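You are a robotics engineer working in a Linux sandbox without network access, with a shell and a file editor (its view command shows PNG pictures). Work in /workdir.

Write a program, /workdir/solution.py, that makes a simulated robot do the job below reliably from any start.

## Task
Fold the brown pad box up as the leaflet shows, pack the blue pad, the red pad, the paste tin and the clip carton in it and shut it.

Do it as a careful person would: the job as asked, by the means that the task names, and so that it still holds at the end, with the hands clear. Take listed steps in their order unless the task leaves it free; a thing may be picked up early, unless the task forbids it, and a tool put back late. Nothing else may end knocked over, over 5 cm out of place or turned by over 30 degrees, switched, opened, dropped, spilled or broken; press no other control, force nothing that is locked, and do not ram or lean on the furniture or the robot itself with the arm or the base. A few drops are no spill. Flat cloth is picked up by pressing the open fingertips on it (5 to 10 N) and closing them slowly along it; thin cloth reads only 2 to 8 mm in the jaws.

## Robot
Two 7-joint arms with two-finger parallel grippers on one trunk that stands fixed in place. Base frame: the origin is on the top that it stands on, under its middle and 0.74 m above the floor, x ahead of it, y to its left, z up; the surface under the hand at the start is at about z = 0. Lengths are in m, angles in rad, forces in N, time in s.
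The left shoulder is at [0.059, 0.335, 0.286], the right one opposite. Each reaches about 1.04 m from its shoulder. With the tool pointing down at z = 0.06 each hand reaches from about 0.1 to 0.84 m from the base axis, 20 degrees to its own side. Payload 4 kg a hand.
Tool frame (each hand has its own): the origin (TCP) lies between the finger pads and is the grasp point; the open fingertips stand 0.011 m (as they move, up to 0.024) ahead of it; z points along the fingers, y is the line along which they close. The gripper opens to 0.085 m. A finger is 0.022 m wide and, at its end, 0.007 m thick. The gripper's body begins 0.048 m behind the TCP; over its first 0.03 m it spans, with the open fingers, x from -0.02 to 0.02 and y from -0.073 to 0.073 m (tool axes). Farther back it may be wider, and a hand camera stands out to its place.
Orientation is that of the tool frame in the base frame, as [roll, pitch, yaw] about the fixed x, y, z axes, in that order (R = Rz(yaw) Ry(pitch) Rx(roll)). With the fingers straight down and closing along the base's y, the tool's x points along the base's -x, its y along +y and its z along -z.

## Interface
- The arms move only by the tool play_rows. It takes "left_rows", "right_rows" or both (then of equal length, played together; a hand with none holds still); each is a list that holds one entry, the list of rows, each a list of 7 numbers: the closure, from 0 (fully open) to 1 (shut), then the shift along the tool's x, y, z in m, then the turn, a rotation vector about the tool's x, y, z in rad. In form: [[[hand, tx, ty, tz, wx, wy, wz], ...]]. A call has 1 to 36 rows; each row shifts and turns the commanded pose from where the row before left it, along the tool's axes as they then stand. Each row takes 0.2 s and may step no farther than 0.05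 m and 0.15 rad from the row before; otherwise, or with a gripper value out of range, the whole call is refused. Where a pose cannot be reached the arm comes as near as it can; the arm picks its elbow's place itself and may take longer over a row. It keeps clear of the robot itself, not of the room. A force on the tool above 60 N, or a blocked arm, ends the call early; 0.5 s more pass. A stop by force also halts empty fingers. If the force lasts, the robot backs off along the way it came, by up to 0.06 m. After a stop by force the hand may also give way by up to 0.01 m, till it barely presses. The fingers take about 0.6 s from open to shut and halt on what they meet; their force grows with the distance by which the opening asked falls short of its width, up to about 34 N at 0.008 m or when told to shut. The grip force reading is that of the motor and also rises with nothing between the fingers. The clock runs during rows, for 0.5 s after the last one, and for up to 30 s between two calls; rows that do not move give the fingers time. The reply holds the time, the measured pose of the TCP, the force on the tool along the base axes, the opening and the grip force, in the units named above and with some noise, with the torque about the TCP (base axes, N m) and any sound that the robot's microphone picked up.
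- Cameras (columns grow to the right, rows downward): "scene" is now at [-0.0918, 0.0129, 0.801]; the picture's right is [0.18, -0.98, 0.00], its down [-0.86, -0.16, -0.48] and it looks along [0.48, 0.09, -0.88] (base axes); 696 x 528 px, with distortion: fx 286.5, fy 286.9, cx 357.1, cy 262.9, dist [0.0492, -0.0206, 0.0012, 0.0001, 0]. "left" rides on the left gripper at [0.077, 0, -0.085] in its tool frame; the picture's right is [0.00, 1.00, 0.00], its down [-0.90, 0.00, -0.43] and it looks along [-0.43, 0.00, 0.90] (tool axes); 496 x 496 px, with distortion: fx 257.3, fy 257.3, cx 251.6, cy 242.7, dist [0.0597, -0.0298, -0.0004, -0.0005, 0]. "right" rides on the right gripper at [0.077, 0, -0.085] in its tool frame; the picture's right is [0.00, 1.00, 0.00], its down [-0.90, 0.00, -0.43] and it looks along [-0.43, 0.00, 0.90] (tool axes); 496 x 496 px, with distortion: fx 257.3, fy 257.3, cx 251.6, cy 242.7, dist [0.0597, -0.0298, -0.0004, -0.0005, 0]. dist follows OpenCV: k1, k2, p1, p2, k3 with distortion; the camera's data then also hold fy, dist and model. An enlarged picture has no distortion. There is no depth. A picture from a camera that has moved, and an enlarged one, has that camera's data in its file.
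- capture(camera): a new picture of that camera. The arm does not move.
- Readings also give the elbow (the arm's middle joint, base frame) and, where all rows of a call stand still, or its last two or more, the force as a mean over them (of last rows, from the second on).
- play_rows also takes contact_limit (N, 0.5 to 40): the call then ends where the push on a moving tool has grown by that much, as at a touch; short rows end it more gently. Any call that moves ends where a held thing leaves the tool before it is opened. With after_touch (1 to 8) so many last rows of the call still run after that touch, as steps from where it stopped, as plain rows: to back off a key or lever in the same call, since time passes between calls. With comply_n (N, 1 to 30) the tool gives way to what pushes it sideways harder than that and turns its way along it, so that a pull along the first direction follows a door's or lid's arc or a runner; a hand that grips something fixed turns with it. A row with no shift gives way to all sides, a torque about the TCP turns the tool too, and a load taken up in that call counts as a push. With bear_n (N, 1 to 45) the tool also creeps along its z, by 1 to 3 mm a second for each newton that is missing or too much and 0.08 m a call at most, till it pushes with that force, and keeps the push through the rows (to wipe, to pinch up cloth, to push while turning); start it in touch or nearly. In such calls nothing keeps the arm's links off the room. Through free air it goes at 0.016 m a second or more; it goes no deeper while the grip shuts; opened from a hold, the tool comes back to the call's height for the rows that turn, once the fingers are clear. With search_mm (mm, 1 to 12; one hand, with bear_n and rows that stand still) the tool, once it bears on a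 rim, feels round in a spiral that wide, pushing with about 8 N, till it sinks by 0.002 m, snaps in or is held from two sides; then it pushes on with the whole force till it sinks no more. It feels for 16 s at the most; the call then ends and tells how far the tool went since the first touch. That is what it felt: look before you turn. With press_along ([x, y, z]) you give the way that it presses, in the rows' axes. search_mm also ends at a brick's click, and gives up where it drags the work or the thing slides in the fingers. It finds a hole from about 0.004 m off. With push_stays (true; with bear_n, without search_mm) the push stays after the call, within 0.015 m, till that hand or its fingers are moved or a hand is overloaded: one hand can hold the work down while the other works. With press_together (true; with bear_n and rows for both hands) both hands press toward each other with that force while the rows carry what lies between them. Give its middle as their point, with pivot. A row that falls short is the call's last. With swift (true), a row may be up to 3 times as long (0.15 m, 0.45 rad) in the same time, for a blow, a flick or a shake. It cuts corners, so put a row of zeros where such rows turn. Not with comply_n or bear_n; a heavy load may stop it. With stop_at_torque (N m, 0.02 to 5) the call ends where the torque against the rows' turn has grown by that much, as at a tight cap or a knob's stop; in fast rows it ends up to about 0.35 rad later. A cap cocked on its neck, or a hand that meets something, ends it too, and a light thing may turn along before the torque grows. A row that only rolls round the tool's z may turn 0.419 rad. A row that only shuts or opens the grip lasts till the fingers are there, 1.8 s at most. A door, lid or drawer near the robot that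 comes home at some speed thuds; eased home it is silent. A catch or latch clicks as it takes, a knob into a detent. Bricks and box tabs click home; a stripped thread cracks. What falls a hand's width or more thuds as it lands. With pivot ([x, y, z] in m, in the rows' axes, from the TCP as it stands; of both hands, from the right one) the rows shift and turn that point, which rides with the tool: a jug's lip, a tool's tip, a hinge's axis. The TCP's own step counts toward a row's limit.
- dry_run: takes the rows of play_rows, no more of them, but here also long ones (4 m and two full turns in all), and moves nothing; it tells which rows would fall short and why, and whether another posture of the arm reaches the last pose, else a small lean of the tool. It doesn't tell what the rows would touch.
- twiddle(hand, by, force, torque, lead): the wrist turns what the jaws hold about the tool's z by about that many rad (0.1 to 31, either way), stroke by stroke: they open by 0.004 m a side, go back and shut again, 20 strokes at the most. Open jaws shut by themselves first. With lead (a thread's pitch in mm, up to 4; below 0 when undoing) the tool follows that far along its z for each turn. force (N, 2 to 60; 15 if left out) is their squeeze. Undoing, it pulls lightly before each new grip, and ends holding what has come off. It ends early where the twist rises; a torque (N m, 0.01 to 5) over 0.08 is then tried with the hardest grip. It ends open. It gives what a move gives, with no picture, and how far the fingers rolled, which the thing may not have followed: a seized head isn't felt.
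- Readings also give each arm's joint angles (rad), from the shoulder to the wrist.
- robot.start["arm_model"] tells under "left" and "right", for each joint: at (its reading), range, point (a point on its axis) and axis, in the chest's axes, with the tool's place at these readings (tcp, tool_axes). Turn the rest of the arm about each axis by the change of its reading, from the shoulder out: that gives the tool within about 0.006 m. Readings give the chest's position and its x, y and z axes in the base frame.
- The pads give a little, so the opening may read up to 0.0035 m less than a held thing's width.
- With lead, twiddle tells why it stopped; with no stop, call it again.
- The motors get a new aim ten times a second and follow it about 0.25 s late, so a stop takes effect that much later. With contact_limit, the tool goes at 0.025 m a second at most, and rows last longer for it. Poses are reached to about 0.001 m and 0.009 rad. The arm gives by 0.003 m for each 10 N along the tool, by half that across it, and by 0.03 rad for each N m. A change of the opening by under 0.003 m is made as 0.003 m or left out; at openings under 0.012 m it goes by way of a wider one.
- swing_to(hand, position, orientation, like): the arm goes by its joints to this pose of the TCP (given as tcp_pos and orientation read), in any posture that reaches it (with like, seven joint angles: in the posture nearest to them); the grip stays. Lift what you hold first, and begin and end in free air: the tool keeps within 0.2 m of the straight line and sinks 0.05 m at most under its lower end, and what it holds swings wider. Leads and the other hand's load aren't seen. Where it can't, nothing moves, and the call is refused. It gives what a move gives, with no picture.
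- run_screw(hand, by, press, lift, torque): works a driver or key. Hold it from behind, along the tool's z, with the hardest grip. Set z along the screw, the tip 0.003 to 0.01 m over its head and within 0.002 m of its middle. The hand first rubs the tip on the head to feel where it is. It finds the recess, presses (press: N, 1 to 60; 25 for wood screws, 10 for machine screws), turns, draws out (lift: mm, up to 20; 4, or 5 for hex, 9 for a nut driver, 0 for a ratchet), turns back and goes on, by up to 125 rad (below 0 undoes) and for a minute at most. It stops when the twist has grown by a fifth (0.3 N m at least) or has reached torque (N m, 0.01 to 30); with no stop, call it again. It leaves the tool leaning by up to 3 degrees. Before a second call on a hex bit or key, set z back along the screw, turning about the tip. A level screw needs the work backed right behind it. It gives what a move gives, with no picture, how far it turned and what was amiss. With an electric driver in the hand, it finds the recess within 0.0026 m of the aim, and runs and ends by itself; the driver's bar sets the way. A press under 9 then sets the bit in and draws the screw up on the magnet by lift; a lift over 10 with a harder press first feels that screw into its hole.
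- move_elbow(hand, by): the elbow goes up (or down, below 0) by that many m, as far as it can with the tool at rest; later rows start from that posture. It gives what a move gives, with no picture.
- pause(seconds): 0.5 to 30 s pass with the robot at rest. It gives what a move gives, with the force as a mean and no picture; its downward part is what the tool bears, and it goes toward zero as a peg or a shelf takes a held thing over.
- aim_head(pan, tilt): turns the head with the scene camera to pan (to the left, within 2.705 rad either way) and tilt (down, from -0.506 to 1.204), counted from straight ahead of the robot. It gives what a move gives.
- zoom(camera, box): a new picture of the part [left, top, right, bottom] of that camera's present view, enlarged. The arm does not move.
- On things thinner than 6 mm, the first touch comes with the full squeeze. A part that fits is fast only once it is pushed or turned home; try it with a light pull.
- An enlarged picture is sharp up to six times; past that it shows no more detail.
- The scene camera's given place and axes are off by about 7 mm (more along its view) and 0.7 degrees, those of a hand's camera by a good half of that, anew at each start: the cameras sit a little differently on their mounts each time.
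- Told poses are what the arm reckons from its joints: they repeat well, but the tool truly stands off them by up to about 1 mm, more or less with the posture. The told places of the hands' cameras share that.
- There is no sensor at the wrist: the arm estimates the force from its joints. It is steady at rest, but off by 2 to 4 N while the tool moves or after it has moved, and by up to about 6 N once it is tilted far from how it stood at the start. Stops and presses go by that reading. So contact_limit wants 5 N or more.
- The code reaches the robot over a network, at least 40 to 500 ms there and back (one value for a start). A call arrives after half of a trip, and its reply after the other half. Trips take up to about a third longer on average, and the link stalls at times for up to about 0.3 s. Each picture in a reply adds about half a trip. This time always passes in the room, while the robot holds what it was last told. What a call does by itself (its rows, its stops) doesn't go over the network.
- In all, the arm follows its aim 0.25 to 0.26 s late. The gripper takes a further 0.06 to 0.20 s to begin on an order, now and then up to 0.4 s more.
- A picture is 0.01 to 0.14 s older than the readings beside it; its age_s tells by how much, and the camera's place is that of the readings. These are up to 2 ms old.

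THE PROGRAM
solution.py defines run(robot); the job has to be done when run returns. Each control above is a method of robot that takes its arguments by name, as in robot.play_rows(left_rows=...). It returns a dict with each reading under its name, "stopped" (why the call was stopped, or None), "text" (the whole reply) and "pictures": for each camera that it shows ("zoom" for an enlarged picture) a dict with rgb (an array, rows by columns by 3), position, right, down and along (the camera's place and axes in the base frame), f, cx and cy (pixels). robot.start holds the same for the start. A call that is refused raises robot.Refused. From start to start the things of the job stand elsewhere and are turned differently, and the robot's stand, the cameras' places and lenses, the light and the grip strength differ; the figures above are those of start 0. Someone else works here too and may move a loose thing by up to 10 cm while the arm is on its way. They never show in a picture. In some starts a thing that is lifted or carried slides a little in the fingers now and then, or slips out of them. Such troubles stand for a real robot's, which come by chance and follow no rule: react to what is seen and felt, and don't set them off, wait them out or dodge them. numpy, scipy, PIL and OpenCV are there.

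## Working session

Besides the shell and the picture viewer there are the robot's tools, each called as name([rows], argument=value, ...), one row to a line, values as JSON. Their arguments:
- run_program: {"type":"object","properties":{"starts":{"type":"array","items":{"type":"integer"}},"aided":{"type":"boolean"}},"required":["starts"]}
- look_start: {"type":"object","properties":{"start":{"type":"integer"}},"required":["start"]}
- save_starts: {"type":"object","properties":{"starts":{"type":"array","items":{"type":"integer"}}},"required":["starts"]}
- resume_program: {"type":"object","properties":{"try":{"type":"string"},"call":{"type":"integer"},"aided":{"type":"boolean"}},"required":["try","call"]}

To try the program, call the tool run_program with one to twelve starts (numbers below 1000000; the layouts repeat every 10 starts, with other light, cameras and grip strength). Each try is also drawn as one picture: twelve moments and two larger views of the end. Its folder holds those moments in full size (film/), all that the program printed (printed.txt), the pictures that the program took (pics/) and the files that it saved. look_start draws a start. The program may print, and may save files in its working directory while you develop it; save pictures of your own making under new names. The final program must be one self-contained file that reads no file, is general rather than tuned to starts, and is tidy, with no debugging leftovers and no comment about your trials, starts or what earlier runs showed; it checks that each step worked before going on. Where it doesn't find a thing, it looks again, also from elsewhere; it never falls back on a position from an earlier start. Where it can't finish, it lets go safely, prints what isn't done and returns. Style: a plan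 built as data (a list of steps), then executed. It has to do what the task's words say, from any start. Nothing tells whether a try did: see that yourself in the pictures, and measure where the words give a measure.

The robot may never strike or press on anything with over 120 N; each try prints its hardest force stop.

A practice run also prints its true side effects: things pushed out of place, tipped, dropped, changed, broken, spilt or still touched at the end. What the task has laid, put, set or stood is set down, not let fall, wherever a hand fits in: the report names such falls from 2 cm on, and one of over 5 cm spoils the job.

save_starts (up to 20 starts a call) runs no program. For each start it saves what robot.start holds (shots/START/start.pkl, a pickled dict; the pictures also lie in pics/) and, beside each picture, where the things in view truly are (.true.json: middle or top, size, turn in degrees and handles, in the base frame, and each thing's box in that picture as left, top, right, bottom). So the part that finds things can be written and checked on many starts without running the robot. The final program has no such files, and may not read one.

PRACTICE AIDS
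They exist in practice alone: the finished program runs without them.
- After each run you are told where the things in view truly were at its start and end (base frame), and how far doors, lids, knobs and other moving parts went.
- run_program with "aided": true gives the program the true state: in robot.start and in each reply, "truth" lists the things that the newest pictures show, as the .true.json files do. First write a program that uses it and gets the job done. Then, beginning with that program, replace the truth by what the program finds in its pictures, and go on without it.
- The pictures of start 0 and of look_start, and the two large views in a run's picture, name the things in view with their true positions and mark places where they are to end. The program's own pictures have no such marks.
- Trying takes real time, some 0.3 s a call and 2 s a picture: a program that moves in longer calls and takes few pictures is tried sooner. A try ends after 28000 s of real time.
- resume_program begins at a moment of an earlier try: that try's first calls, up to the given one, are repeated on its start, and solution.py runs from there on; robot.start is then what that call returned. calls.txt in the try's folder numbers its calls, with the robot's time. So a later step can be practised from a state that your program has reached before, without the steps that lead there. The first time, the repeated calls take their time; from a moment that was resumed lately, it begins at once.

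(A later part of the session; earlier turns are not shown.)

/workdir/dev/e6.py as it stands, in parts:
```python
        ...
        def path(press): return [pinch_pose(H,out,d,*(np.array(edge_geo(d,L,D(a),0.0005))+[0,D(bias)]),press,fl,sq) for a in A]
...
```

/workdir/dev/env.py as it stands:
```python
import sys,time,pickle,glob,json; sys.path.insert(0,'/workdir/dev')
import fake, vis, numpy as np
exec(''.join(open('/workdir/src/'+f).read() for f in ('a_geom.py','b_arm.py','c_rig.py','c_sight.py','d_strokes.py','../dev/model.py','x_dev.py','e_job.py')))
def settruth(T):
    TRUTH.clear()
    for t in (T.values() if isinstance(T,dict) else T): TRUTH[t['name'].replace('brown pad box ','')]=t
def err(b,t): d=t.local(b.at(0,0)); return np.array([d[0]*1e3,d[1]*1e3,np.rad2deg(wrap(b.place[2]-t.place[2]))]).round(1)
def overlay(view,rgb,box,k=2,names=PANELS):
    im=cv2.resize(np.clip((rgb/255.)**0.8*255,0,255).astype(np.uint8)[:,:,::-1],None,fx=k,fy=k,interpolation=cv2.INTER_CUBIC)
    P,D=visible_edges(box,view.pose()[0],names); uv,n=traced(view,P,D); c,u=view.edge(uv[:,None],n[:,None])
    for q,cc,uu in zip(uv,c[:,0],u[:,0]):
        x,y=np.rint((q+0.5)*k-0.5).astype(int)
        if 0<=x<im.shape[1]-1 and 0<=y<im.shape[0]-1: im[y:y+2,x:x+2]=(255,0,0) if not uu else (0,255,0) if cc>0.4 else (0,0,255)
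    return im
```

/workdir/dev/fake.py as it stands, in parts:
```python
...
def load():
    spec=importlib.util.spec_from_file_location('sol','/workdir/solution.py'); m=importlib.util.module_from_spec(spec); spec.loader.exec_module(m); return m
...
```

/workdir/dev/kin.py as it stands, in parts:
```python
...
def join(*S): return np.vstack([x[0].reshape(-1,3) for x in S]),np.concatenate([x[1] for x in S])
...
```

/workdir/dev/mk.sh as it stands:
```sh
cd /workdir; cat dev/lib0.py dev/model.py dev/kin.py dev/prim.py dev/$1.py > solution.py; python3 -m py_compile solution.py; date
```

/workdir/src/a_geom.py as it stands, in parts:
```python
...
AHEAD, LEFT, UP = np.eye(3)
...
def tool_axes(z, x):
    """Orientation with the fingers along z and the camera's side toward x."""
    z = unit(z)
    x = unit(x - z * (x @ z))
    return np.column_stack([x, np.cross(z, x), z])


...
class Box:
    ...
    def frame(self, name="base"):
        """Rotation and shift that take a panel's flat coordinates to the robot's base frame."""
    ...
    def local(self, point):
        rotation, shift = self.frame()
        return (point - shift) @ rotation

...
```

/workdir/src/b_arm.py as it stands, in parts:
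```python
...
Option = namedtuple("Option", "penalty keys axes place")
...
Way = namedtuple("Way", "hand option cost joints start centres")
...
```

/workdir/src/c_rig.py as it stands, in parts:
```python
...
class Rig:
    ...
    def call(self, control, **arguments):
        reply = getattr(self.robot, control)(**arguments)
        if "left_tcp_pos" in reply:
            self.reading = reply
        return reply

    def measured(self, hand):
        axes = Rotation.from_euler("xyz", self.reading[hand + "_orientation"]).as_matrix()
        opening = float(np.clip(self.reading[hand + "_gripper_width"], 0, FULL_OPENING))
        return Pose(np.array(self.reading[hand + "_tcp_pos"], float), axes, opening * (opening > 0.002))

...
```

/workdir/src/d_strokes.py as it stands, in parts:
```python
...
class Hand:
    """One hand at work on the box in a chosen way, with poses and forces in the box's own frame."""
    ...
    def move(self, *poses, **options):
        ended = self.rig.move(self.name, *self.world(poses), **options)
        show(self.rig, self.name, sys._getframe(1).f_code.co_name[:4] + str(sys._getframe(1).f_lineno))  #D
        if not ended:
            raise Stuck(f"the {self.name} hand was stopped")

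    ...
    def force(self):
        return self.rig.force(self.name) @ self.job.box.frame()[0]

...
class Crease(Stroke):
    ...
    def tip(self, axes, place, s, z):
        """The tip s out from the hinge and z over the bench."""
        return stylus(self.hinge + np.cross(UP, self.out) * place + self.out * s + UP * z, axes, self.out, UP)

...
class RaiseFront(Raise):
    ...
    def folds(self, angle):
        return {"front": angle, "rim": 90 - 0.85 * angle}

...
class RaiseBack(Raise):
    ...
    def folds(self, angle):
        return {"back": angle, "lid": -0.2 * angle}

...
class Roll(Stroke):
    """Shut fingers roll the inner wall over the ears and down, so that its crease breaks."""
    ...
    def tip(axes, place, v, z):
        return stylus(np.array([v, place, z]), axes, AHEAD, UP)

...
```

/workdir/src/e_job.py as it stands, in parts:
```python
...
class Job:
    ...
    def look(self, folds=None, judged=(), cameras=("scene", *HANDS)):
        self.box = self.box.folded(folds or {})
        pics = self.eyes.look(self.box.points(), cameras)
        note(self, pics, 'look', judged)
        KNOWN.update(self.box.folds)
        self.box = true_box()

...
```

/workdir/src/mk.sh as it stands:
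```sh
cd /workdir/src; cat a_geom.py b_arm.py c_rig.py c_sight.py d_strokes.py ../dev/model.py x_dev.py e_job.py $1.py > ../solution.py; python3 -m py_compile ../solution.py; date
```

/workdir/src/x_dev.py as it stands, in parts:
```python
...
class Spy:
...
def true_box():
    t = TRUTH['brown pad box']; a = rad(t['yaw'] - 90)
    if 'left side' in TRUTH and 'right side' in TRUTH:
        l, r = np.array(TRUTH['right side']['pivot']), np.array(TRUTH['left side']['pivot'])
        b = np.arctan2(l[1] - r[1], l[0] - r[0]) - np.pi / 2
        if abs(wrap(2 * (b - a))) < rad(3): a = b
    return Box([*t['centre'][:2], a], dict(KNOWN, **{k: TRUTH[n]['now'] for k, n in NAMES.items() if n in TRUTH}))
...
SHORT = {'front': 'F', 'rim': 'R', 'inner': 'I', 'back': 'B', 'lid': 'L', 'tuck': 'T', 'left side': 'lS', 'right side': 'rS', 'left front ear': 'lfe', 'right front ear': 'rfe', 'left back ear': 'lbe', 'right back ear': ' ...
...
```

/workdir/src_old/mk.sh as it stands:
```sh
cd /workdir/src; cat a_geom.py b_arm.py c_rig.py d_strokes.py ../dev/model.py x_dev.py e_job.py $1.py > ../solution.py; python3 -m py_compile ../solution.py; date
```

run_program(starts=[13,17,18,16], aided=true)

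```text
start 13: the program ran to its end; ended at 300 s after 175 calls; force stops 0; side effects: pad box is still touched; pad box right front ear is still touched; picture: runs/049_start13/film.png
truly, at the start (base frame, m): brown pad box middle [0.077, -0.127, 0.002], turned 51.0 degrees; blue pad middle [0.344, -0.049, 0.021], turned 51.0 degrees; brown pad box inside top [0.075, -0.126, 0.003], turned 51.0 degrees; red pad middle [0.286, 0.001, 0.021], turned 46.0 degrees; paste tin middle [0.226, 0.053, 0.023], turned 57.0 degrees; clip carton middle [0.169, 0.102, 0.023], turned 53.0 degrees; pad kit board middle [0.256, 0.027, 0.006], turned 49.0 degrees; brown pad box inner wall middle [0.182, -0.212, 0.002], turned to -0.0 degrees (shut 90.0, open 0.0); brown pad box right front ear middle [0.233, -0.073, 0.002], turned to -0.0 degrees (shut 90.0, open 0.0); brown pad box wall top middle [0.163, -0.197, 0.002], turned to -0.0 degrees (shut 90.0, open 0.0); brown pad box front wall middle [0.144, -0.181, 0.002], turned to -0.0 degrees (shut 90.0, open 0.0)
truly, at the end (base frame, m): brown pad box middle [-0.199, -0.279, 0.002], turned 43.0 degrees; brown pad box inside top [-0.2, -0.277, 0.003], turned 43.0 degrees; red pad middle [0.286, 0.001, 0.021], turned 46.0 degrees; paste tin middle [0.226, 0.053, 0.023], turned 57.0 degrees; clip carton middle [0.169, 0.102, 0.023], turned 53.0 degrees; brown pad box right front ear middle [-0.061, -0.269, 0.022], turned to 19.2 degrees (shut 90.0, open 0.0); brown pad box left side middle [-0.288, -0.36, 0.023], turned to 86.3 degrees (shut 90.0, open 0.0); brown pad box right side middle [-0.113, -0.199, 0.023], turned to 96.3 degrees (shut 90.0, open 0.0); brown pad box left front ear middle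 [-0.242, -0.432, 0.022], turned to -34.0 degrees (shut 90.0, open 0.0); brown pad box left back ear middle [-0.352, -0.31, 0.022], turned to -34.1 degrees (shut 90.0, open 0.0); brown pad box front wall middle [-0.141, -0.342, 0.002], turned to -0.4 degrees (shut 90.0, open 0.0); brown pad box back wall middle [-0.257, -0.216, 0.002], turned to 0.1 degrees (shut 90.0, open 0.0); brown pad box wall top middle [-0.124, -0.36, 0.002], turned to 0.8 degrees (shut 90.0, open 0.0); brown pad box inner wall middle [-0.108, -0.378, 0.002], turned to 0.6 degrees (shut 90.0, open 0.0); brown pad box right back ear middle [-0.158, -0.131, 0.024], turned to -35.2 degrees (shut 90.0, open 0.0); brown pad box left lid wing middle [-0.41, -0.243, 0.002], turned to 0.0 degrees (shut 90.0, open 0.0)
truly, parts that move: brown pad box inner wall turns from 90 (shut) to 0 (open) degrees: -0 at the start, -0 to 0.6 on the way, 0.6 at the end; brown pad box right front ear turns from 90 (shut) to 0 (open) degrees: -0 at the start, -75 to 19.3 on the way, 19.2 at the end; brown pad box wall top turns from 90 (shut) to 0 (open) degrees: -0 at the start, -0 to 0.8 on the way, 0.8 at the end; brown pad box front wall turns from 90 (shut) to 0 (open) degrees: -0 at the start, -0.4 to 0.1 on the way, -0.4 at the end; brown pad box back wall turns from 90 (shut) to 0 (open) degrees: -0 at the start, -0 to 0.3 on the way, 0.1 at the end; brown pad box left side turns from 90 (shut) to 0 (open) degrees: 0 at the start, -0.1 to 159.4 on the way, 86.3 at the end; brown pad box left back ear turns from 90 (shut) to 0 (open) degrees: 0 at the start, -72.8 to 0.1 on the way, -34.1 at the end; brown pad box lid turns from 90 (shut) to 0 (open) degrees: -0 at the start, -0.1 to -0 on the way, -0.1 at the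 end
-35 rbe-34 | lag [0 0 0] F [ 1  1 -1] w0 | -0.199 -0.279 -47 t0 #175 300s
Traceback (most recent call last):
  File "solution.py", line 1235, in perform
    hand.move(*[self.against(hand.axes, a) for a in np.linspace(-45, self.over, 15)], contact_limit=16)
    ~~~~~~~~~^^^^^^^^^^^^^^^^^^^^^^^^^^^^^^^^^^^^^^^^^^^^^^^^^^^^^^^^^^^^^^^^^^^^^^^^^^^^^^^^^^^^^^^^^^
  File "solution.py", line 1025, in move
    raise Stuck(f"the {self.name} hand was stopped")
<run_path>.Stuck: the left hand was stopped
------------------------------------------------------------------------------------------------------------------------------------------------------------------------------------------------------------------------------------------------------------------------------------------------------------------------------------------------------------------------------------------------------------------------------------------------------------------------------------------------------------------------------------------------------------------------------------------------------------------------------------------------------------------------------------------------------------------------------------------------------------------------------------------------------------------------------------------------------------------------------------------------------------------------------------------------------------------------------------------------------------------------------------------------------------------------------------------------------------------------------------------------------------------------------------------------------------------------------------------------------------------------------------------------------------------------------------------------------------------------------------------------------------------------------------------------------------------------------------------------------------------------------------------------------------------------------------------------------------------------------------------------------------------------------------------------------------------------------------------------------------------------------------------------------------------------------------------------------------------------------------------------------------------------------------------------------------------------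--------------------------------------------------------------------------------------------------------

start 17: the program ran to its end; ended at 318 s after 189 calls; force stops 0; side effects: pad box right front ear is still touched; picture: runs/049_start17/film.png
truly, at the start (base frame, m): brown pad box middle [0.021, -0.182, 0.002], turned 43.0 degrees; blue pad middle [0.354, -0.043, 0.021], turned 50.0 degrees; brown pad box inside top [0.02, -0.181, 0.003], turned 43.0 degrees; red pad middle [0.297, 0.009, 0.021], turned 45.0 degrees; paste tin middle [0.238, 0.062, 0.023], turned 56.0 degrees; clip carton middle [0.183, 0.113, 0.023], turned 52.0 degrees; pad kit board middle [0.268, 0.035, 0.006], turned 48.0 degrees; brown pad box inner wall middle [0.113, -0.281, 0.002], turned to -0.0 degrees (shut 90.0, open 0.0)
truly, at the end (base frame, m): brown pad box middle [-0.222, -0.255, 0.002], turned 31.0 degrees; brown pad box inside top [-0.223, -0.254, 0.003], turned 31.0 degrees; red pad middle [0.297, 0.009, 0.021], turned 45.0 degrees; paste tin middle [0.238, 0.062, 0.023], turned 56.0 degrees; clip carton middle [0.183, 0.113, 0.023], turned 52.0 degrees; brown pad box right front ear middle [-0.091, -0.274, 0.022], turned to 32.1 degrees (shut 90.0, open 0.0); brown pad box left side middle [-0.326, -0.317, 0.023], turned to 85.1 degrees (shut 90.0, open 0.0); brown pad box right side middle [-0.122, -0.195, 0.023], turned to 95.3 degrees (shut 90.0, open 0.0); brown pad box left back ear middle [-0.379, -0.254, 0.022], turned to -32.0 degrees (shut 90.0, open 0.0); brown pad box left front ear middle [-0.295, -0.396, 0.022], turned to -32.0 degrees (shut 90.0, open 0.0); brown pad box front wall middle [-0.178, -0.329, 0.002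], turned to -1.1 degrees (shut 90.0, open 0.0); brown pad box back wall middle [-0.266, -0.182, 0.002], turned to 0.3 degrees (shut 90.0, open 0.0); brown pad box wall top middle [-0.166, -0.35, 0.002], turned to 1.2 degrees (shut 90.0, open 0.0); brown pad box inner wall middle [-0.153, -0.371, 0.002], turned to 0.5 degrees (shut 90.0, open 0.0); brown pad box right back ear middle [-0.152, -0.119, 0.024], turned to -34.4 degrees (shut 90.0, open 0.0); brown pad box left lid wing middle [-0.421, -0.177, 0.002], turned to 0.1 degrees (shut 90.0, open 0.0)
truly, parts that move: brown pad box inner wall turns from 90 (shut) to 0 (open) degrees: -0 at the start, -0 to 0.5 on the way, 0.5 at the end; brown pad box right side turns from 90 (shut) to 0 (open) degrees: 0 at the start, 0 to 159.4 on the way, 95.3 at the end; brown pad box right back ear turns from 90 (shut) to 0 (open) degrees: 0 at the start, -72.9 to 0.3 on the way, -34.4 at the end; brown pad box right front ear turns from 90 (shut) to 0 (open) degrees: -0 at the start, -73 to 32.1 on the way, 32.1 at the end; brown pad box right lid wing turns from 90 (shut) to 0 (open) degrees: 0 at the start, 0 to 0.3 on the way, 0.3 at the end; brown pad box back wall turns from 90 (shut) to 0 (open) degrees: -0 at the start, -0 to 0.3 on the way, 0.3 at the end; brown pad box left back ear turns from 90 (shut) to 0 (open) degrees: 0 at the start, -67 to 0.1 on the way, -32 at the end; brown pad box left side turns from 90 (shut) to 0 (open) degrees: 0 at the start, 0 to 158.1 on the way, 85.1 at the end
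-34 rbe-32 | lag [0 0 0] F [ 0 -1  1] w0 | -0.222 -0.255 -59 t0 #189 318s
Traceback (most recent call last):
  File "solution.py", line 1235, in perform
    hand.move(*[self.against(hand.axes, a) for a in np.linspace(-45, self.over, 15)], contact_limit=16)
    ~~~~~~~~~^^^^^^^^^^^^^^^^^^^^^^^^^^^^^^^^^^^^^^^^^^^^^^^^^^^^^^^^^^^^^^^^^^^^^^^^^^^^^^^^^^^^^^^^^^
  File "solution.py", line 1025, in move
    raise Stuck(f"the {self.name} hand was stopped")
<run_path>.Stuck: the left hand was stopped
-----------------------------------------------------------------------------------------------------------------------------------------------------------------------------------------------------------------------------------------------------------------------------------------------------------------------------------------------------------------------------------------------------------------------------------------------------------------------------------------------------------------------------------------------------------------------------------------------------------------------------------------------------------------------------------------------------------------------------------------------------------------------------------------------------------------------------------------------------------------------------------------------------------------------------------------------------------------------------------------------------------------------------------------------------------------------------------------------------------------------------------------------------------------------------------------------------------------------------------------------------------------------------------------------------------------------------------------------------------------------------------------------------------------------------------------------------------------------------------------------------------------------------------------------------------------------------------------------------------------------------------------------------------------------------------------------------------------------------------------------------------------------------------------------------------------------------------------------------------------------------------------------------------------------------------------------------------------------------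---------------------------------------------------------------------------------------------------

start 18: the program ran to its end; ended at 385 s after 266 calls; force stops 0; side effects: pad box is still touched; pad box right front ear is still touched; picture: runs/049_start18/film.png
truly, at the start (base frame, m): brown pad box middle [0.072, -0.135, 0.002], turned 48.0 degrees; blue pad middle [0.359, -0.025, 0.021], turned 52.0 degrees; brown pad box inside top [0.071, -0.134, 0.003], turned 48.0 degrees; red pad middle [0.3, 0.024, 0.021], turned 47.0 degrees; paste tin middle [0.239, 0.075, 0.023], turned 58.0 degrees; clip carton middle [0.181, 0.123, 0.023], turned 54.0 degrees; pad kit board middle [0.27, 0.05, 0.006], turned 50.0 degrees; brown pad box inner wall middle [0.172, -0.226, 0.002], turned to -0.0 degrees (shut 90.0, open 0.0); brown pad box right front ear middle [0.232, -0.09, 0.002], turned to -0.0 degrees (shut 90.0, open 0.0); brown pad box wall top middle [0.154, -0.209, 0.002], turned to -0.0 degrees (shut 90.0, open 0.0); brown pad box front wall middle [0.136, -0.193, 0.002], turned to -0.0 degrees (shut 90.0, open 0.0); brown pad box right side middle [0.167, -0.031, 0.002], turned to 0.0 degrees (shut 90.0, open 0.0); brown pad box right back ear middle [0.104, 0.026, 0.002], turned to 0.0 degrees (shut 90.0, open 0.0)
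truly, at the end (base frame, m): brown pad box middle [-0.212, -0.281, 0.002], turned -15.0 degrees; blue pad middle [0.359, -0.025, 0.021], turned 52.0 degrees; brown pad box inside top [-0.212, -0.279, 0.003], turned -15.0 degrees; paste tin middle [0.239, 0.075, 0.023], turned 58.0 degrees; clip carton middle [0.181, 0.123, 0.023], turned 54.0 degrees; brown pad box right front ear middle [-0.129, -0.393, 0.023], turned to 17.8 degrees (shut 90.0, open 0.0); brown pad box back wall middle [-0.19, -0.198, 0.002], turned to 0.1 degrees (shut 90.0, open 0.0); brown pad box right side middle [-0.099, -0.311, 0.023], turned to 92.8 degrees (shut 90.0, open 0.0); brown pad box right back ear middle [-0.069, -0.232, 0.023], turned to -19.7 degrees (shut 90.0, open 0.0); brown pad box wall top middle [-0.241, -0.388, 0.002], turned to 0.4 degrees (shut 90.0, open 0.0); brown pad box front wall middle [-0.235, -0.364, 0.002], turned to -0.0 degrees (shut 90.0, open 0.0); brown pad box lid middle [-0.17, -0.12, 0.002], turned to -0.1 degrees (shut 90.0, open 0.0); brown pad box inner wall middle [-0.247, -0.411, 0.002], turned to 0.0 degrees (shut 90.0, open 0.0); brown pad box right lid wing middle [-0.043, -0.151, 0.002], turned to 0.2 degrees (shut 90.0, open 0.0); brown pad box left side middle [-0.33, -0.25, 0.023], turned to 83.7 degrees (shut 90.0, open 0.0); brown pad box left back ear middle [-0.32, -0.167, 0.021], turned to -29.7 degrees (shut 90.0, open 0.0)
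truly, parts that move: brown pad box inner wall turns from 90 (shut) to 0 (open) degrees: -0 at the start, -0 to -0 on the way, 0 at the end; brown pad box right front ear turns from 90 (shut) to 0 (open) degrees: -0 at the start, -41.8 to 17.8 on the way, 17.8 at the end; brown pad box wall top turns from 90 (shut) to 0 (open) degrees: -0 at the start, -0 to 0.4 on the way, 0.4 at the end; brown pad box front wall turns from 90 (shut) to 0 (open) degrees: -0 at the start, -0 to 0.2 on the way, -0 at the end; brown pad box right side turns from 90 (shut) to 0 (open) degrees: 0 at the start, 0 to 150.7 on the way, 92.8 at the end; brown pad box right back ear turns from 90 (shut) to 0 (open) degrees: 0 at the start, -41.8 to 0.4 on the way, -19.7 at the end; brown pad box back wall turns from 90 (shut) to 0 (open) degrees: -0 at the start, -0.1 to 0.2 on the way, 0.1 at the end; brown pad box left back ear turns from 90 (shut) to 0 (open) degrees: 0 at the start, -54.2 to 0.4 on the way, -29.7 at the end
0 rbe-30 | lag [0 0 0] F [-1  0  2] w0 | -0.212 -0.281 -105 t0 #266 384s
Traceback (most recent call last):
  File "solution.py", line 1235, in perform
    hand.move(*[self.against(hand.axes, a) for a in np.linspace(-45, self.over, 15)], contact_limit=16)
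    ~~~~~~~~~^^^^^^^^^^^^^^^^^^^^^^^^^^^^^^^^^^^^^^^^^^^^^^^^^^^^^^^^^^^^^^^^^^^^^^^^^^^^^^^^^^^^^^^^^^
  File "solution.py", line 1025, in move
    raise Stuck(f"the {self.name} hand was stopped")
<run_path>.Stuck: the right hand was stopped
--------------------------------------------------------------------------------------------------------------------------------------------------------------------------------------------------------------------------------------------------------------------------------------------------------------------------------------------------------------------------------------------------------------------------------------------------------------------------------------------------------------------------------------------------------------------------------------------------------------------------------------------------------------------------------------------------------------------------------------------------------------------------------------------------------------------------------------------------------------------------------------------------------------------------------------------------------------------------------------------------------------------------------------------------------------------------------------------------------------------------------------------------------------------------------------------------------------------------------------------------------------------------------------------------------------------------------------------------------------------------------------------------------------------------------------------------------------------------------------------------------------------------------------------------------------------------------------------------------------------------------------------------------------------------------------------------------------------------------------------------------------------------------------------------------------------------------------------------------------------------------------------------------------------------------------------------------------------------------------------------------------------------------------------------------------------------------

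start 16: the program ran to its end; ended at 428 s after 315 calls; force stops 1, the hardest at 60 N; side effects: pad box is still touched; pad box roll is still touched; pad box inner is still touched; picture: runs/049_start16/film.png
truly, at the start (base frame, m): brown pad box middle [0.272, -0.043, 0.002], turned 106.0 degrees; blue pad middle [0.43, 0.229, 0.021], turned 88.0 degrees; brown pad box inside top [0.271, -0.043, 0.003], turned 106.0 degrees; red pad middle [0.353, 0.234, 0.021], turned 83.0 degrees; paste tin middle [0.274, 0.239, 0.023], turned 94.0 degrees; clip carton middle [0.199, 0.243, 0.023], turned 90.0 degrees; brown pad box wall top middle [0.379, -0.012, 0.002], turned to -0.0 degrees (shut 90.0, open 0.0); brown pad box inner wall middle [0.402, -0.005, 0.002], turned to -0.0 degrees (shut 90.0, open 0.0); brown pad box front wall middle [0.355, -0.019, 0.002], turned to -0.0 degrees (shut 90.0, open 0.0); brown pad box right front ear middle [0.317, 0.117, 0.002], turned to -0.0 degrees (shut 90.0, open 0.0); brown pad box right side middle [0.233, 0.092, 0.002], turned to 0.0 degrees (shut 90.0, open 0.0); brown pad box left front ear middle [0.396, -0.153, 0.002], turned to -0.0 degrees (shut 90.0, open 0.0); pad kit board middle [0.314, 0.236, 0.006], turned 86.0 degrees; brown pad box back wall middle [0.19, -0.067, 0.002], turned to -0.0 degrees (shut 90.0, open 0.0); brown pad box left side middle [0.311, -0.178, 0.002], turned to 0.0 degrees (shut 90.0, open 0.0); brown pad box right back ear middle [0.151, 0.068, 0.002], turned to 0.0 degrees (shut 90.0, open 0.0)
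truly, at the end (base frame, m): brown pad box middle [0.387, -0.198, 0.002], turned 48.0 degrees; blue pad middle [0.43, 0.229, 0.021], turned 88.0 degrees; brown pad box inside top [0.385, -0.196, 0.003], turned 48.0 degrees; red pad middle [0.353, 0.234, 0.021], turned 83.0 degrees; paste tin middle [0.274, 0.239, 0.023], turned 94.0 degrees; clip carton middle [0.199, 0.243, 0.023], turned 90.0 degrees; brown pad box wall top middle [0.437, -0.244, 0.046], turned to 57.6 degrees (shut 90.0, open 0.0); brown pad box inner wall middle [0.423, -0.231, 0.062], turned to 1.0 degrees (shut 90.0, open 0.0); brown pad box front wall middle [0.436, -0.243, 0.023], turned to 81.0 degrees (shut 90.0, open 0.0); brown pad box back wall middle [0.323, -0.14, 0.002], turned to 0.3 degrees (shut 90.0, open 0.0); brown pad box right back ear middle [0.406, -0.079, 0.028], turned to 78.6 degrees (shut 90.0, open 0.0); brown pad box left front ear middle [0.366, -0.31, 0.028], turned to 89.0 degrees (shut 90.0, open 0.0); brown pad box right side middle [0.47, -0.106, 0.023], turned to 77.0 degrees (shut 90.0, open 0.0); brown pad box lid middle [0.264, -0.085, 0.002], turned to -0.4 degrees (shut 90.0, open 0.0); brown pad box right front ear middle [0.497, -0.167, 0.029], turned to 90.1 degrees (shut 90.0, open 0.0); brown pad box left side middle [0.303, -0.289, 0.023], turned to 78.2 degrees (shut 90.0, open 0.0)
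truly, parts that move: brown pad box wall top turns from 90 (shut) to 0 (open) degrees: -0 at the start, -0.1 to 124.9 on the way, 57.6 at the end; brown pad box inner wall turns from 90 (shut) to 0 (open) degrees: -0 at the start, -6.1 to 14.9 on the way, 1 at the end; brown pad box front wall turns from 90 (shut) to 0 (open) degrees: -0 at the start, -0.1 to 92.6 on the way, 81 at the end; brown pad box right front ear turns from 90 (shut) to 0 (open) degrees: -0 at the start, -69 to 143.7 on the way, 90.1 at the end; brown pad box right side turns from 90 (shut) to 0 (open) degrees: 0 at the start, 0 to 158.5 on the way, 77 at the end; brown pad box left front ear turns from 90 (shut) to 0 (open) degrees: -0 at the start, -60.1 to 146.6 on the way, 89 at the end; brown pad box back wall turns from 90 (shut) to 0 (open) degrees: -0 at the start, -0 to 0.3 on the way, 0.3 at the end; brown pad box left side turns from 90 (shut) to 0 (open) degrees: 0 at the start, 0 to 156.9 on the way, 78.2 at the end
sured one
  perf1323 F81 R58 | lag [0 0 0] F [ 1 -3  6] w0 | 0.387 -0.198 -43 t0 #315 428s
Traceback (most recent call last):
  File "solution.py", line 1323, in perform
    hand.move(*[self.tip(hand.axes, hand.place, *spot) for spot in self.path[:9]], step=0.007)
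    ~~~~~~~~~^^^^^^^^^^^^^^^^^^^^^^^^^^^^^^^^^^^^^^^^^^^^^^^^^^^^^^^^^^^^^^^^^^^^^^^^^^^^^^^^^
  File "solution.py", line 1025, in move
    raise Stuck(f"the {self.name} hand was stopped")
<run_path>.Stuck: the right hand was stopped
--------------------------------------------------------------------------------------------------------------------------------------------------------------------------------------------------------------------------------------------------------------------------------------------------------------------------------------------------------------------------------------------------------------------------------------------------------------------------------------------------------------------------------------------------------------------------------------------------------------------------------------------------------------------------------------------------------------------------------------------------------------------------------------------------------------------------------------------------------------------------------------------------------------------------------------------------------------------------------------------------------------------------------------------------------------------------------------------------------------------------------------------------------------------------------------------------------------------------------------------------------------------------------------------------------------------------------------------------------------------------------------------------------------------------------------------------------------------------------------------------------------------------------------------------------------------------------------------------------------------------------------------------------------------------------------------------------------------------------------------------------------------------------------------------------------------------------------------------------------------------------------------------------------------------------------------------------------------------------------------------------------------------------------------------------------------------------
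```

```bash
cd /workdir; for s in 13 17 18; do echo "#### $s"; grep -v '^---' runs/049_start$s/printed.txt | cut -c1-180 | grep -v -E "foll|sett|beyond|^ *File|^ *~|^ *hand.move|raise" | tail -32; done
```

```text
#### 13
   no tow 10 [-0.2   -0.275 -0.785] [-0.175 -0.175  1.309]
   no tow 10 [-0.2   -0.275 -0.785] [ 0.275  0.025 -0.785]
   no tow 10 [-0.2   -0.275 -1.571] [ 0.275  0.025 -0.785]
places 11.148920446276172 190 73 238s [0.  0.  0.  0.  0.  0.  0.  0.3 0.  0.  0.  0.6 0.  0.5 0.  0.  0.  0.  0. ]
   from 0 [ -0.2    -0.275 -45.003]
   from 10 [ -0.15   -0.25  -30.002]
   from 14 [-0.175 -0.225  0.   ]
slide [ 0.077 -0.127 -0.681] -> [-0.2   -0.275 -0.785] [('left', (0.085, 0.09)), ('right', (-0.14, -0.09))] 3.0
  drag     | lag [2 2 3] F [2 4 7] w0 | -0.148 -0.256 -46 t0 #50 126s
  drag     | lag [0 1 3] F [3 1 8] w0 | -0.148 -0.256 -46 t0 #50 126s
slide [-0.148 -0.256 -0.797] -> [-0.2   -0.275 -0.785] [('left', (0, 0.138)), ('right', (-0.085, -0.138))] 1.0
  drag     | lag [3 1 5] F [ 3  5 10] w0 | -0.189 -0.272 -45 t0 #69 148s
  drag     | lag [0 2 4] F [ 4  4 11] w0 | -0.189 -0.272 -45 t0 #69 148s
== 0 fold the left side up #94
  costs ['0.5', '0.6', '0.7', '0.7', '0.8']
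   left z[ 0.  0. -1.] x[-0. -1.  0.] -0.04 c0.2 right z[ 0.18  0.18 -0.97] x[-0.7  0.7  0. ] (0.035, -0.07) c0.3
  REST    lS87 lfe-35 lbe-35 | lag [0 0 0] F [ 1 -2 -1] w0 | -0.190 -0.274 -46 t0 #126 240s
== 1 fold the right side up #126
  costs ['0.7', '0.8', '0.9', '1.0', '1.1']
   right z[ 0.  0. -1.] x[0. 1. 0.] -0.04 c0.4 left z[-0.18 -0.18 -0.97] x[ 0.7 -0.7  0. ] (-0.04, 0.07) c0.4
  REST    rS86 lfe-35 rfe-34 lbe-35 rbe-34 | lag [-1  0  0] F [ 2 -2 -1] w0 | -0.191 -0.275 -45 t0 #159 277s
== 2 turn the left front ear in #159
  costs ['1.0', '1.1', '1.8', '1.8', '2.0']
   left z[ 0.21 -0.   -0.98] x[-1.   0.  -0.2] None c0.5 right z[ 0.    0.26 -0.97] x[0.  1.  0.3] (0, -0.07) c0.3
  perf1234 lfe-35 rfe-34 lbe-35 rbe-34 | lag [0 0 0] F [ 0 -1  1] w0 | -0.191 -0.275 -46 t0 #174 295s
   STOP stopped in row 10 (left hand): the force on the tool changed by as much as was asked; the commanded pose now lies on the row's line, as far along as the tool got
  perf1235 lfe19 rfe-34 lbe-35 rbe-34 | lag [0 0 0] F [ 1  1 -1] w0 | -0.199 -0.279 -47 t0 #175 300s
Traceback (most recent call last):
<run_path>.Stuck: the left hand was stopped
#### 17
places 10.333105554888917 189 95 187s [0.  0.  0.  0.  0.  0.  0.  0.4 0.  0.  0.  0.  0.  0.2 0.  0.  0.  0.  0. ]
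   from 0 [ -0.225  -0.25  -60.004]
   from 12 [ -0.175  -0.275 -30.002]
   from 14 [-0.175 -0.225  0.   ]
slide [ 0.021 -0.182 -0.82 ] -> [-0.225 -0.25  -1.047] [('left', (0, 0.138)), ('right', (-0.085, -0.138))] 1.7
  drag     | lag [2 1 4] F [ 2  4 11] w0 | -0.168 -0.247 -53 t0 #51 118s
  drag     | lag [0 0 1] F [1 4 2] w0 | -0.168 -0.247 -53 t0 #51 118s
slide [-0.168 -0.247 -0.926] -> [-0.225 -0.25  -1.047] [('left', (0, 0.138)), ('right', (-0.14, -0.09))] 1.0
  drag     | lag [2 1 5] F [ 2  7 11] w0 | -0.211 -0.252 -58 t0 #70 140s
  drag     | lag [0 1 3] F [4 4 7] w0 | -0.211 -0.252 -58 t0 #70 140s
    >> left hand out of reach, approached as far as the arm can: row 2 (row 2: the arm would meet the other arm; short by 0.008 m and 0.0 rad)
== 0 fold the left side up #105
  costs ['0.9', '1.0', '1.1', '1.1', '1.1']
   left z[ 0.  0. -1.] x[-0. -1.  0.] -0.04 c0.3 right z[ 0.    0.26 -0.97] x[-1.  0.  0.] (0.035, -0.07) c0.7
  REST    lS86 lfe-34 lbe-34 | lag [0 0 0] F [1 1 1] w0 | -0.212 -0.252 -58 t0 #140 261s
== 1 fold the right side up #140
  costs ['0.7', '0.7', '0.8', '0.9', '0.9']
   right z[ 0.  0. -1.] x[0. 1. 0.] 0 c0.3 left z[-0.18 -0.18 -0.97] x[ 0.7 -0.7  0. ] (0, 0.07) c0.4
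  REST    rS85 lfe-34 rfe-32 lbe-34 rbe-32 | lag [0 0 0] F [1 1 1] w0 | -0.213 -0.253 -58 t0 #174 298s
== 2 turn the left front ear in #174
  costs ['1.0', '1.1', '1.1', '1.2', '1.5']
   left z[ 0.21 -0.   -0.98] x[-1.   0.  -0.2] None c0.5 right z[ 0.    0.26 -0.97] x[0.  1.  0.3] (0, -0.07) c0.3
  perf1234 lfe-34 rfe-32 lbe-34 rbe-32 | lag [0 0 0] F [ 0 -1  1] w0 | -0.213 -0.253 -58 t0 #188 313s
   STOP stopped in row 11 (left hand): the force on the tool changed by as much as was asked; the commanded pose now lies on the row's line, as far along as the tool got
  perf1235 F-1 R1 lfe32 rfe-32 lbe-34 rbe-32 | lag [0 0 0] F [ 0 -1  1] w0 | -0.222 -0.255 -59 t0 #189 318s
Traceback (most recent call last):
<run_path>.Stuck: the left hand was stopped
#### 18
    >> left hand out of reach, approached as far as the arm can: row 1 (row 1: the arm would meet the other arm; short by 0.019 m and 0.0 rad)
slide [-0.17  -0.293 -1.596] -> [-0.2   -0.275 -1.833] [('left', (-0.14, 0.09)), ('right', (0.085, -0.09))] 1.1
    >> left hand out of reach, approached as far as the arm can: row 3 (row 3: the arm would meet the other arm; short by 0.026 m and 0.0 rad)
  drag     | lag [ 0 -1  5] F [-5  1  9] w0 | -0.184 -0.289 -97 t0 #92 161s
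  drag     | lag [2 1 4] F [ 3  4 11] w0 | -0.184 -0.289 -97 t0 #92 161s
slide [-0.184 -0.289 -1.693] -> [-0.2   -0.275 -1.833] [('left', (-0.14, 0.09)), ('right', (0.085, -0.09))] 0.8
  drag     | lag [ 0 -1  5] F [-2  0  9] w0 | -0.190 -0.287 -99 t0 #111 178s
  drag     | lag [3 2 4] F [ 4  6 11] w0 | -0.190 -0.287 -99 t0 #111 178s
slide [-0.19  -0.286 -1.723] -> [-0.2   -0.275 -1.833] [('left', (-0.14, 0.09)), ('right', (0.085, -0.09))] 1.3
  drag     | lag [2 4 5] F [1 5 7] w0 | -0.201 -0.279 -103 t0 #133 206s
  drag     | lag [1 0 4] F [ 2  7 12] w0 | -0.201 -0.279 -103 t0 #133 206s
   swing off like by 0.15 [ 1.218  0.023  0.023  1.791 -0.026  1.606  1.328] [ 1.071  0.031 -0.129  1.784 -0.023  1.609  1.321]
== 0 fold the left side up #171
  costs ['2.8', '2.8', '2.8', '2.8', '2.9']
   right z[-0.63  0.17 -0.75] x[ 0.8 -0.  -0.6] -0.04 c2.3 left z[ 0.18 -0.18 -0.97] x[-0.7 -0.7 -0. ] (0.035, -0.035) c0.5
  REST    lS83 lfe-20 lbe-20 | lag [0 0 0] F [-1  1  1] w0 | -0.206 -0.280 -103 t0 #211 330s
== 1 fold the right side up #211
  costs ['0.6', '0.7', '0.7', '0.8', '0.8']
   right z[ 0.  0. -1.] x[ 0. -1.  0.] 0 c0.3 left z[ 0.18 -0.18 -0.97] x[-0.7 -0.7 -0. ] (0, 0.035) c0.3
   refused swing_to it found no way there; nothing moved
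    room [0.047 0.028] [-2.328  0.529  0.082  2.279  0.202  1.028  0.368] [-2.788  0.592  0.264  1.958 -0.191  1.116  0.686]
   refused swing_to it found no way there; nothing moved
    room [0.036 0.029] [-2.557  0.562  0.175  2.119  0.007  1.073  0.531] [-2.788  0.592  0.264  1.958 -0.191  1.116  0.686]
  REST    rS84 lfe-20 rfe-30 lbe-20 rbe-30 | lag [0 0 0] F [1 2 0] w0 | -0.205 -0.283 -103 t0 #250 368s
== 2 turn the left front ear in #250
  costs ['1.9', '2.0', '2.0', '2.0', '2.0']
   right z[-0.56  0.   -0.83] x[ 0.  1. -0.] None c1.4 left z[ 0.18 -0.18 -0.97] x[-0.7 -0.7 -0. ] (-0.04, 0.035) c0.3
  perf1234 lfe-20 rfe-30 lbe-20 rbe-30 | lag [-1  0  0] F [0 1 2] w0 | -0.206 -0.285 -103 t0 #265 381s
   STOP stopped in row 9 (right hand): the force on the tool changed by as much as was asked; the commanded pose now lies on the row's line, as far along as the tool got
  perf1235 lfe18 rfe-30 lbe-20 rbe-30 | lag [0 0 0] F [-1  0  2] w0 | -0.212 -0.281 -105 t0 #266 384s
Traceback (most recent call last):
<run_path>.Stuck: the right hand was stopped
```

```bash
cd /workdir; grep -v '^---' runs/049_start16/printed.txt | cut -c1-200 | grep -v -E "foll|beyond|^ *File|^ *~|^ *hand.move|raise S" | tail -62
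```

```text
   refused swing_to it found no way there; nothing moved
    room [0.025 0.002] [ 0.888  0.873  0.038  1.096 -0.028  1.176 -1.703] [ 0.902  0.92   0.     1.    -0.     1.222 -1.753]
   refused swing_to it found no way there; nothing moved
    room [0.025 0.002] [ 0.888  0.873  0.038  1.096 -0.028  1.176 -1.703] [ 0.902  0.92   0.     1.    -0.     1.222 -1.753]
   refused swing_to it found no way there; nothing moved
    room [0.013 0.002] [ 0.906  0.897  0.04   1.044 -0.03   1.203 -1.721] [ 0.902  0.92   0.     1.    -0.     1.222 -1.753]
  sett1065 lfe-32 lbe-32 | lag [0 0 0] F [1 0 0] w0 | 0.378 -0.194 -41 t0 #134 213s
  REST    rS87 lfe-32 rfe-29 lbe-32 rbe-31 | lag [-1  0  1] F [-1 -1 -1] w0 | 0.383 -0.193 -42 t0 #159 240s
== 2 turn the left front ear in #159
  costs ['1.5', '1.5', '1.6', '1.6', '1.7']
   left z[-0.   -0.21 -0.98] x[ 0.   1.  -0.2] None c1.4 right z[ 0.  0. -1.] x[-0. -1.  0.] (0, 0) c0.1
  sett1065 lfe-32 rfe-29 lbe-32 rbe-31 | lag [-1  0 -1] F [-1 -1  0] w0 | 0.383 -0.193 -42 t0 #168 250s
  perf1234 lfe-32 rfe-29 lbe-32 rbe-31 | lag [0 0 0] F [ 2  1 -1] w0 | 0.383 -0.193 -42 t0 #173 254s
  perf1235 lfe144 rfe-29 lbe-32 rbe-31 | lag [0 0 0] F [ 1 -2  0] w0 | 0.383 -0.193 -42 t0 #174 260s
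  perf1236 lfe73 rfe-29 lbe-32 rbe-31 | lag [-1  0  0] F [ 1 -1  0] w0 | 0.383 -0.193 -42 t0 #175 262s
  REST    lfe73 rfe-29 lbe-32 rbe-31 | lag [0 0 0] F [0 0 0] w0 | 0.383 -0.193 -42 t0 #180 264s
== 3 turn the right front ear in #180
  costs ['0.4', '0.5', '0.6', '0.7', '0.7']
   right z[-0.21  0.   -0.98] x[-0. -1.  0.] None c0.2 left z[ 0.  0. -1.] x[0. 1. 0.] (0, 0.035) c0.1
  sett1065 rfe-29 lbe-32 rbe-31 | lag [0 0 0] F [1 0 1] w0 | 0.383 -0.193 -42 t0 #189 275s
  perf1234 rfe-29 lbe-32 rbe-30 | lag [0 0 0] F [ 0 -1  0] w0 | 0.384 -0.194 -42 t0 #196 280s
  perf1235 rfe147 lbe-32 rbe-30 | lag [0 0 0] F [ 0 -1 -2] w0 | 0.384 -0.194 -42 t0 #197 286s
  perf1236 rfe74 lbe-32 rbe-30 | lag [ 0 -1  0] F [ 0  1 -3] w0 | 0.384 -0.194 -42 t0 #198 288s
  REST    rfe74 lbe-32 rbe-30 | lag [0 0 0] F [ 0 -1 -2] w0 | 0.384 -0.194 -42 t0 #203 291s
== 4 turn the left back ear in #203
  costs ['0.2', '0.2', '0.3', '0.3', '0.3']
   left z[-0.   -0.21 -0.98] x[ 0.   1.  -0.2] None c0.1 right z[ 0.  0. -1.] x[-0. -1.  0.] (0, 0) c0.1
  sett1065 lbe-32 rbe-30 | lag [0 0 0] F [ 0 -1  0] w0 | 0.384 -0.194 -42 t0 #212 301s
  perf1234 lbe-32 rbe-30 | lag [0 0 0] F [0 0 0] w0 | 0.384 -0.194 -42 t0 #217 305s
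  perf1235 lbe155 rbe-30 | lag [0 0 0] F [ 0 -1 -1] w0 | 0.384 -0.194 -42 t0 #218 312s
  perf1236 lbe79 rbe-30 | lag [-1  0  0] F [1 0 0] w0 | 0.384 -0.194 -42 t0 #219 313s
  REST    lbe79 rbe-30 | lag [-1  0  0] F [ 2  1 -1] w0 | 0.384 -0.194 -42 t0 #224 316s
== 5 turn the right back ear in #224
  costs ['1.0', '1.0', '1.1', '1.2', '1.2']
   left z[ 0.41 -0.   -0.91] x[0. 1. 0.] None c0.6 right z[ 0.  0. -1.] x[1. 0. 0.] (0.035, 0) c0.2
  sett1065 rbe-30 | lag [-1 -1  0] F [-1 -1  0] w0 | 0.384 -0.194 -42 t0 #234 330s
  perf1234 rbe-30 | lag [0 0 0] F [0 1 0] w0 | 0.384 -0.194 -42 t0 #239 334s
  perf1235 rbe160 | lag [ 0 -1  1] F [ 0  1 -1] w0 | 0.384 -0.194 -42 t0 #240 341s
  perf1236 rbe81 | lag [0 0 0] F [ 0  1 -2] w0 | 0.384 -0.194 -42 t0 #241 342s
  REST    rbe81 | lag [0 0 0] F [ 0 -1 -1] w0 | 0.384 -0.194 -42 t0 #246 345s
== 6 crease the top of the front wall #246
  costs ['0.5', '0.5', '0.6', '0.6', '0.6']
   right z[ 0.    0.26 -0.97] x[1. 0. 0.] -0.03 c0.4 left z[ 0.  0. -1.] x[0. 1. 0.] (-0.04, -0.035) c0.1
  sett1065  | lag [ 0  0 -1] F [-1  0  0] w0 | 0.384 -0.194 -42 t0 #255 358s
  REST    R63 I1 | lag [0 0 0] F [-1 -2 -1] w0 | 0.385 -0.195 -42 t0 #275 380s
== 7 raise the front wall #275
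  costs ['1.6', '1.6', '1.7', '1.7', '1.7']
   right z[ 0.  0. -1.] x[0. 1. 0.] -0.03 c0.1 left z[ 0.33 -0.33 -0.88] x[-0.6  0.6 -0.5] (-0.02, 0.025) c0.6
  sett1065 R63 I1 | lag [-1  0  0] F [ 1  1 -1] w0 | 0.385 -0.195 -42 t0 #284 392s
  perf1256 F1 R85 I3 | lag [0 0 0] F [-1 -2  1] w3 | 0.386 -0.196 -43 t0 #290 400s
  perf1257 F93 R21 I-6 | lag [ 4 -1 -1] F [ 8  0 -8] w4 | 0.386 -0.197 -42 t0 #291 403s
  perf1258 F61 R40 I-2 | lag [ 0 -1  0] F [-1 -4 -4] w3 | 0.386 -0.197 -42 t0 #292 404s
  REST    F45 R45 | lag [0 0 0] F [-1 -2 -1] w41 | 0.386 -0.196 -42 t0 #298 409s
== 8 roll the front wall over the ears #298
  costs ['0.5', '0.7', '0.7', '0.7', '0.7']
   right z[ 0.  0. -1.] x[0. 1. 0.] -0.03 c0.1 left z[ 0.18 -0.18 -0.97] x[-0.7  0.7 -0.3] (-0.045, 0.03) c0.2
  sett1065 F45 R45 | lag [0 0 0] F [2 1 0] w0 | 0.386 -0.196 -42 t0 #307 419s
  perf1322 F41 R59 I2 | lag [0 0 0] F [ 0 -1  1] w0 | 0.386 -0.197 -43 t0 #314 424s
   STOP stopped in row 14 (left hand): the force on the tool passed its limit at 60 N (the readings are from after the stop); the commanded pose is now the measured one
  perf1323 F81 R58 | lag [0 0 0] F [ 1 -3  6] w0 | 0.387 -0.198 -43 t0 #315 428s
Traceback (most recent call last):
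<run_path>.Stuck: the right hand was stopped
```

```bash
cd /workdir; cat > dev/folds.py <<'EOF'
import sys; sys.path.insert(0,'/workdir/dev')
from env import *
for d in sys.argv[1:]:
    print(d); last=None
    for f in sorted(glob.glob(f'/workdir/runs/{d}/snap_*look.pkl')):
        s=pickle.load(open(f,'rb'))
        if not s['judged']: continue
        settruth(s['truth']); b=true_box()
        print(f[-13:-9],s['step'],' '.join('%s%.0f'%(t,b.folds[k]) for k,t in SHORT.items() if abs(b.folds[k])>1))
EOF
OMP_NUM_THREADS=1 python3 dev/folds.py 046_start14 049_start16; grep -A12 "== 8" runs/046_start14/printed.txt | cut -c1-170; grep -A1 -E "== [2-5] " runs/046_start14/printed.txt -A2 | grep " z\[" | cut -c1-150
```

```text
046_start14
0265 0 lS89 lfe-37 lbe-37
0298 1 lS89 rS88 lfe-37 rfe-34 lbe-37 rbe-34
0324 2 lS82 rS88 lfe74 rfe-34 lbe-37 rbe-34
0345 3 lS82 rS80 lfe74 rfe75 lbe-37 rbe-34
0365 4 lS77 rS80 lfe74 rfe75 lbe78 rbe-34
0386 5 lS77 rS80 lfe74 rfe75 lbe78 rbe82
0414 6 R62 I3 lS79 rS80 lfe74 rfe75 lbe78 rbe82
0437 7 F44 R44 lS77 rS78 lfe74 rfe75 lbe78 rbe82
0462 8 F41 R57 I26 lS88 rS86 lfe84 rfe82 lbe78 rbe82
0491 9 F89 R83 I96 lS90 rS90 lfe90 rfe90 lbe78 rbe82
0523 10 F89 R83 I96 lS90 rS90 lfe90 rfe90 lbe78 rbe82 lW99
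0556 11 F89 R83 I96 lS90 rS90 lfe90 rfe90 lbe78 rbe82 lW99 rW98
0584 12 F89 R83 I96 T46 lS90 rS90 lfe90 rfe90 lbe78 rbe82 lW99 rW98
0606 13 F89 R83 I96 B36 L-2 T46 lS89 rS89 lfe90 rfe90 lbe83 rbe84 lW90 rW98
0697 18 F89 R83 I96 B91 L59 T46 lS89 rS89 lfe90 rfe90 lbe90 rbe84 lW90 rW98
0716 18 F89 R84 I96 B87 L92 T87 lS89 rS89 lfe90 rfe90 lbe89 rbe89 lW90 rW98
049_start16
0116 0 lS86 lfe-32 lbe-32
0159 1 lS86 rS87 lfe-32 rfe-29 lbe-32 rbe-31
0180 2 lS80 rS87 lfe73 rfe-29 lbe-32 rbe-31
0203 3 lS80 rS81 lfe73 rfe74 lbe-32 rbe-30
0224 4 lS77 rS81 lfe73 rfe74 lbe79 rbe-30
0246 5 lS77 rS78 lfe73 rfe74 lbe79 rbe81
0275 6 R63 I1 lS77 rS79 lfe73 rfe74 lbe79 rbe81
0298 7 F45 R45 lS76 rS77 lfe73 rfe74 lbe79 rbe81
== 8 roll the front wall over the ears #437
  costs ['0.5', '0.5', '0.5', '0.6', '0.6']
   right z[ 0.    0.26 -0.97] x[-0.  -1.  -0.3] -0.03 c0.2 left z[ 0.  0. -1.] x[-1.  0.  0.] (-0.02, 0.06) c0.1
  sett1019 F44 R44 | lag [0 0 0] F [ 0 -1 -1] w0 | 0.370 -0.092 40 t0 #446 615s
  perf1266 F34 R69 I4 | lag [-1  0  0] F [ 0 -1  2] w0 | 0.370 -0.093 40 t0 #452 621s
  perf1267 F90 R97 I10 | lag [ 0 -1  2] F [1 0 5] w0 | 0.370 -0.094 40 t0 #453 627s
  perf1269 F91 R99 I26 | lag [ 0 -1  5] F [-3  0 13] w0 | 0.370 -0.094 40 t0 #454 628s
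  perf1269 F91 R99 I51 | lag [-4  0  5] F [-8 -2 13] w0 | 0.370 -0.094 40 t0 #455 629s
  perf1269 F90 R99 I56 | lag [-7  0  7] F [-14  -3  20] w0 | 0.370 -0.094 40 t0 #456 630s
  perf1272 F34 R78 I32 | lag [0 0 1] F [-2 -2  2] w0 | 0.371 -0.094 40 t0 #457 633s
  REST    F41 R57 I26 | lag [0 0 0] F [-1 -2 -1] w0 | 0.370 -0.094 40 t0 #462 635s
== 9 press its tabs into the slots #462
  costs ['0.5', '0.6', '0.6', '0.6', '0.6']
   left z[ 0.  0. -1.] x[-0. -1.  0.] None c0.0 right z[ 0.  0. -1.] x[-0. -1.  0.] (-0.04, -0.07) c0.0
   right z[ 0.  0. -1.] x[-0. -1.  0.] None c1.3 left z[ 0.18 -0.18 -0.97] x[-0.7 -0.7 -0. ] (0, 0) c0.2
   left z[-0.15 -0.15 -0.98] x[-0.7 -0.7  0.2] None c0.2 right z[ 0.  0. -1.] x[-0. -1.  0.] (0, -0.035) c0.0
   right z[ 0.  0. -1.] x[-0. -1.  0.] None c0.0 left z[-0.   -0.26 -0.97] x[-1.  0. -0.] (0, 0) c0.2
```

```bash
cd /workdir; cat > src/m2.py <<'EOF'
def run(robot):
    try: run_(robot)
    except Exception as e:
        import traceback; traceback.print_exc(limit=-2, file=sys.stdout)
    print('-' * 2000)
def run_(robot):
    robot = Spy(robot)
    job = Job(robot); rig = job.rig
    rig.call('capture', camera='scene'); rig.call('capture', camera='right'); job.box = true_box()
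    st = Roll(); axes = tool_axes(-UP, LEFT)
    hand = Hand(job, Way('right', Option(0, None, axes, -0.03), 0, 0, 0, 0))
    R = job.box.frame()[0]
    print('holder', rig.force('left') @ R)
    for a, b in zip(st.path[:8], st.path[1:]):
        for spot in np.linspace(a, b, 4)[1:]:
            hand.move(st.tip(axes, -0.03, *spot), step=0.007)
            print('     ', spot, 'holder', (rig.force('left') @ R).round(0), job.box.local(rig.measured('left').at))
EOF
sh src/mk.sh m2
```

```text
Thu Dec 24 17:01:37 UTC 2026
```

resume_program(try="049_start16", call=314, aided=true)

```text
refused: call: 1 to 309 in that try
```

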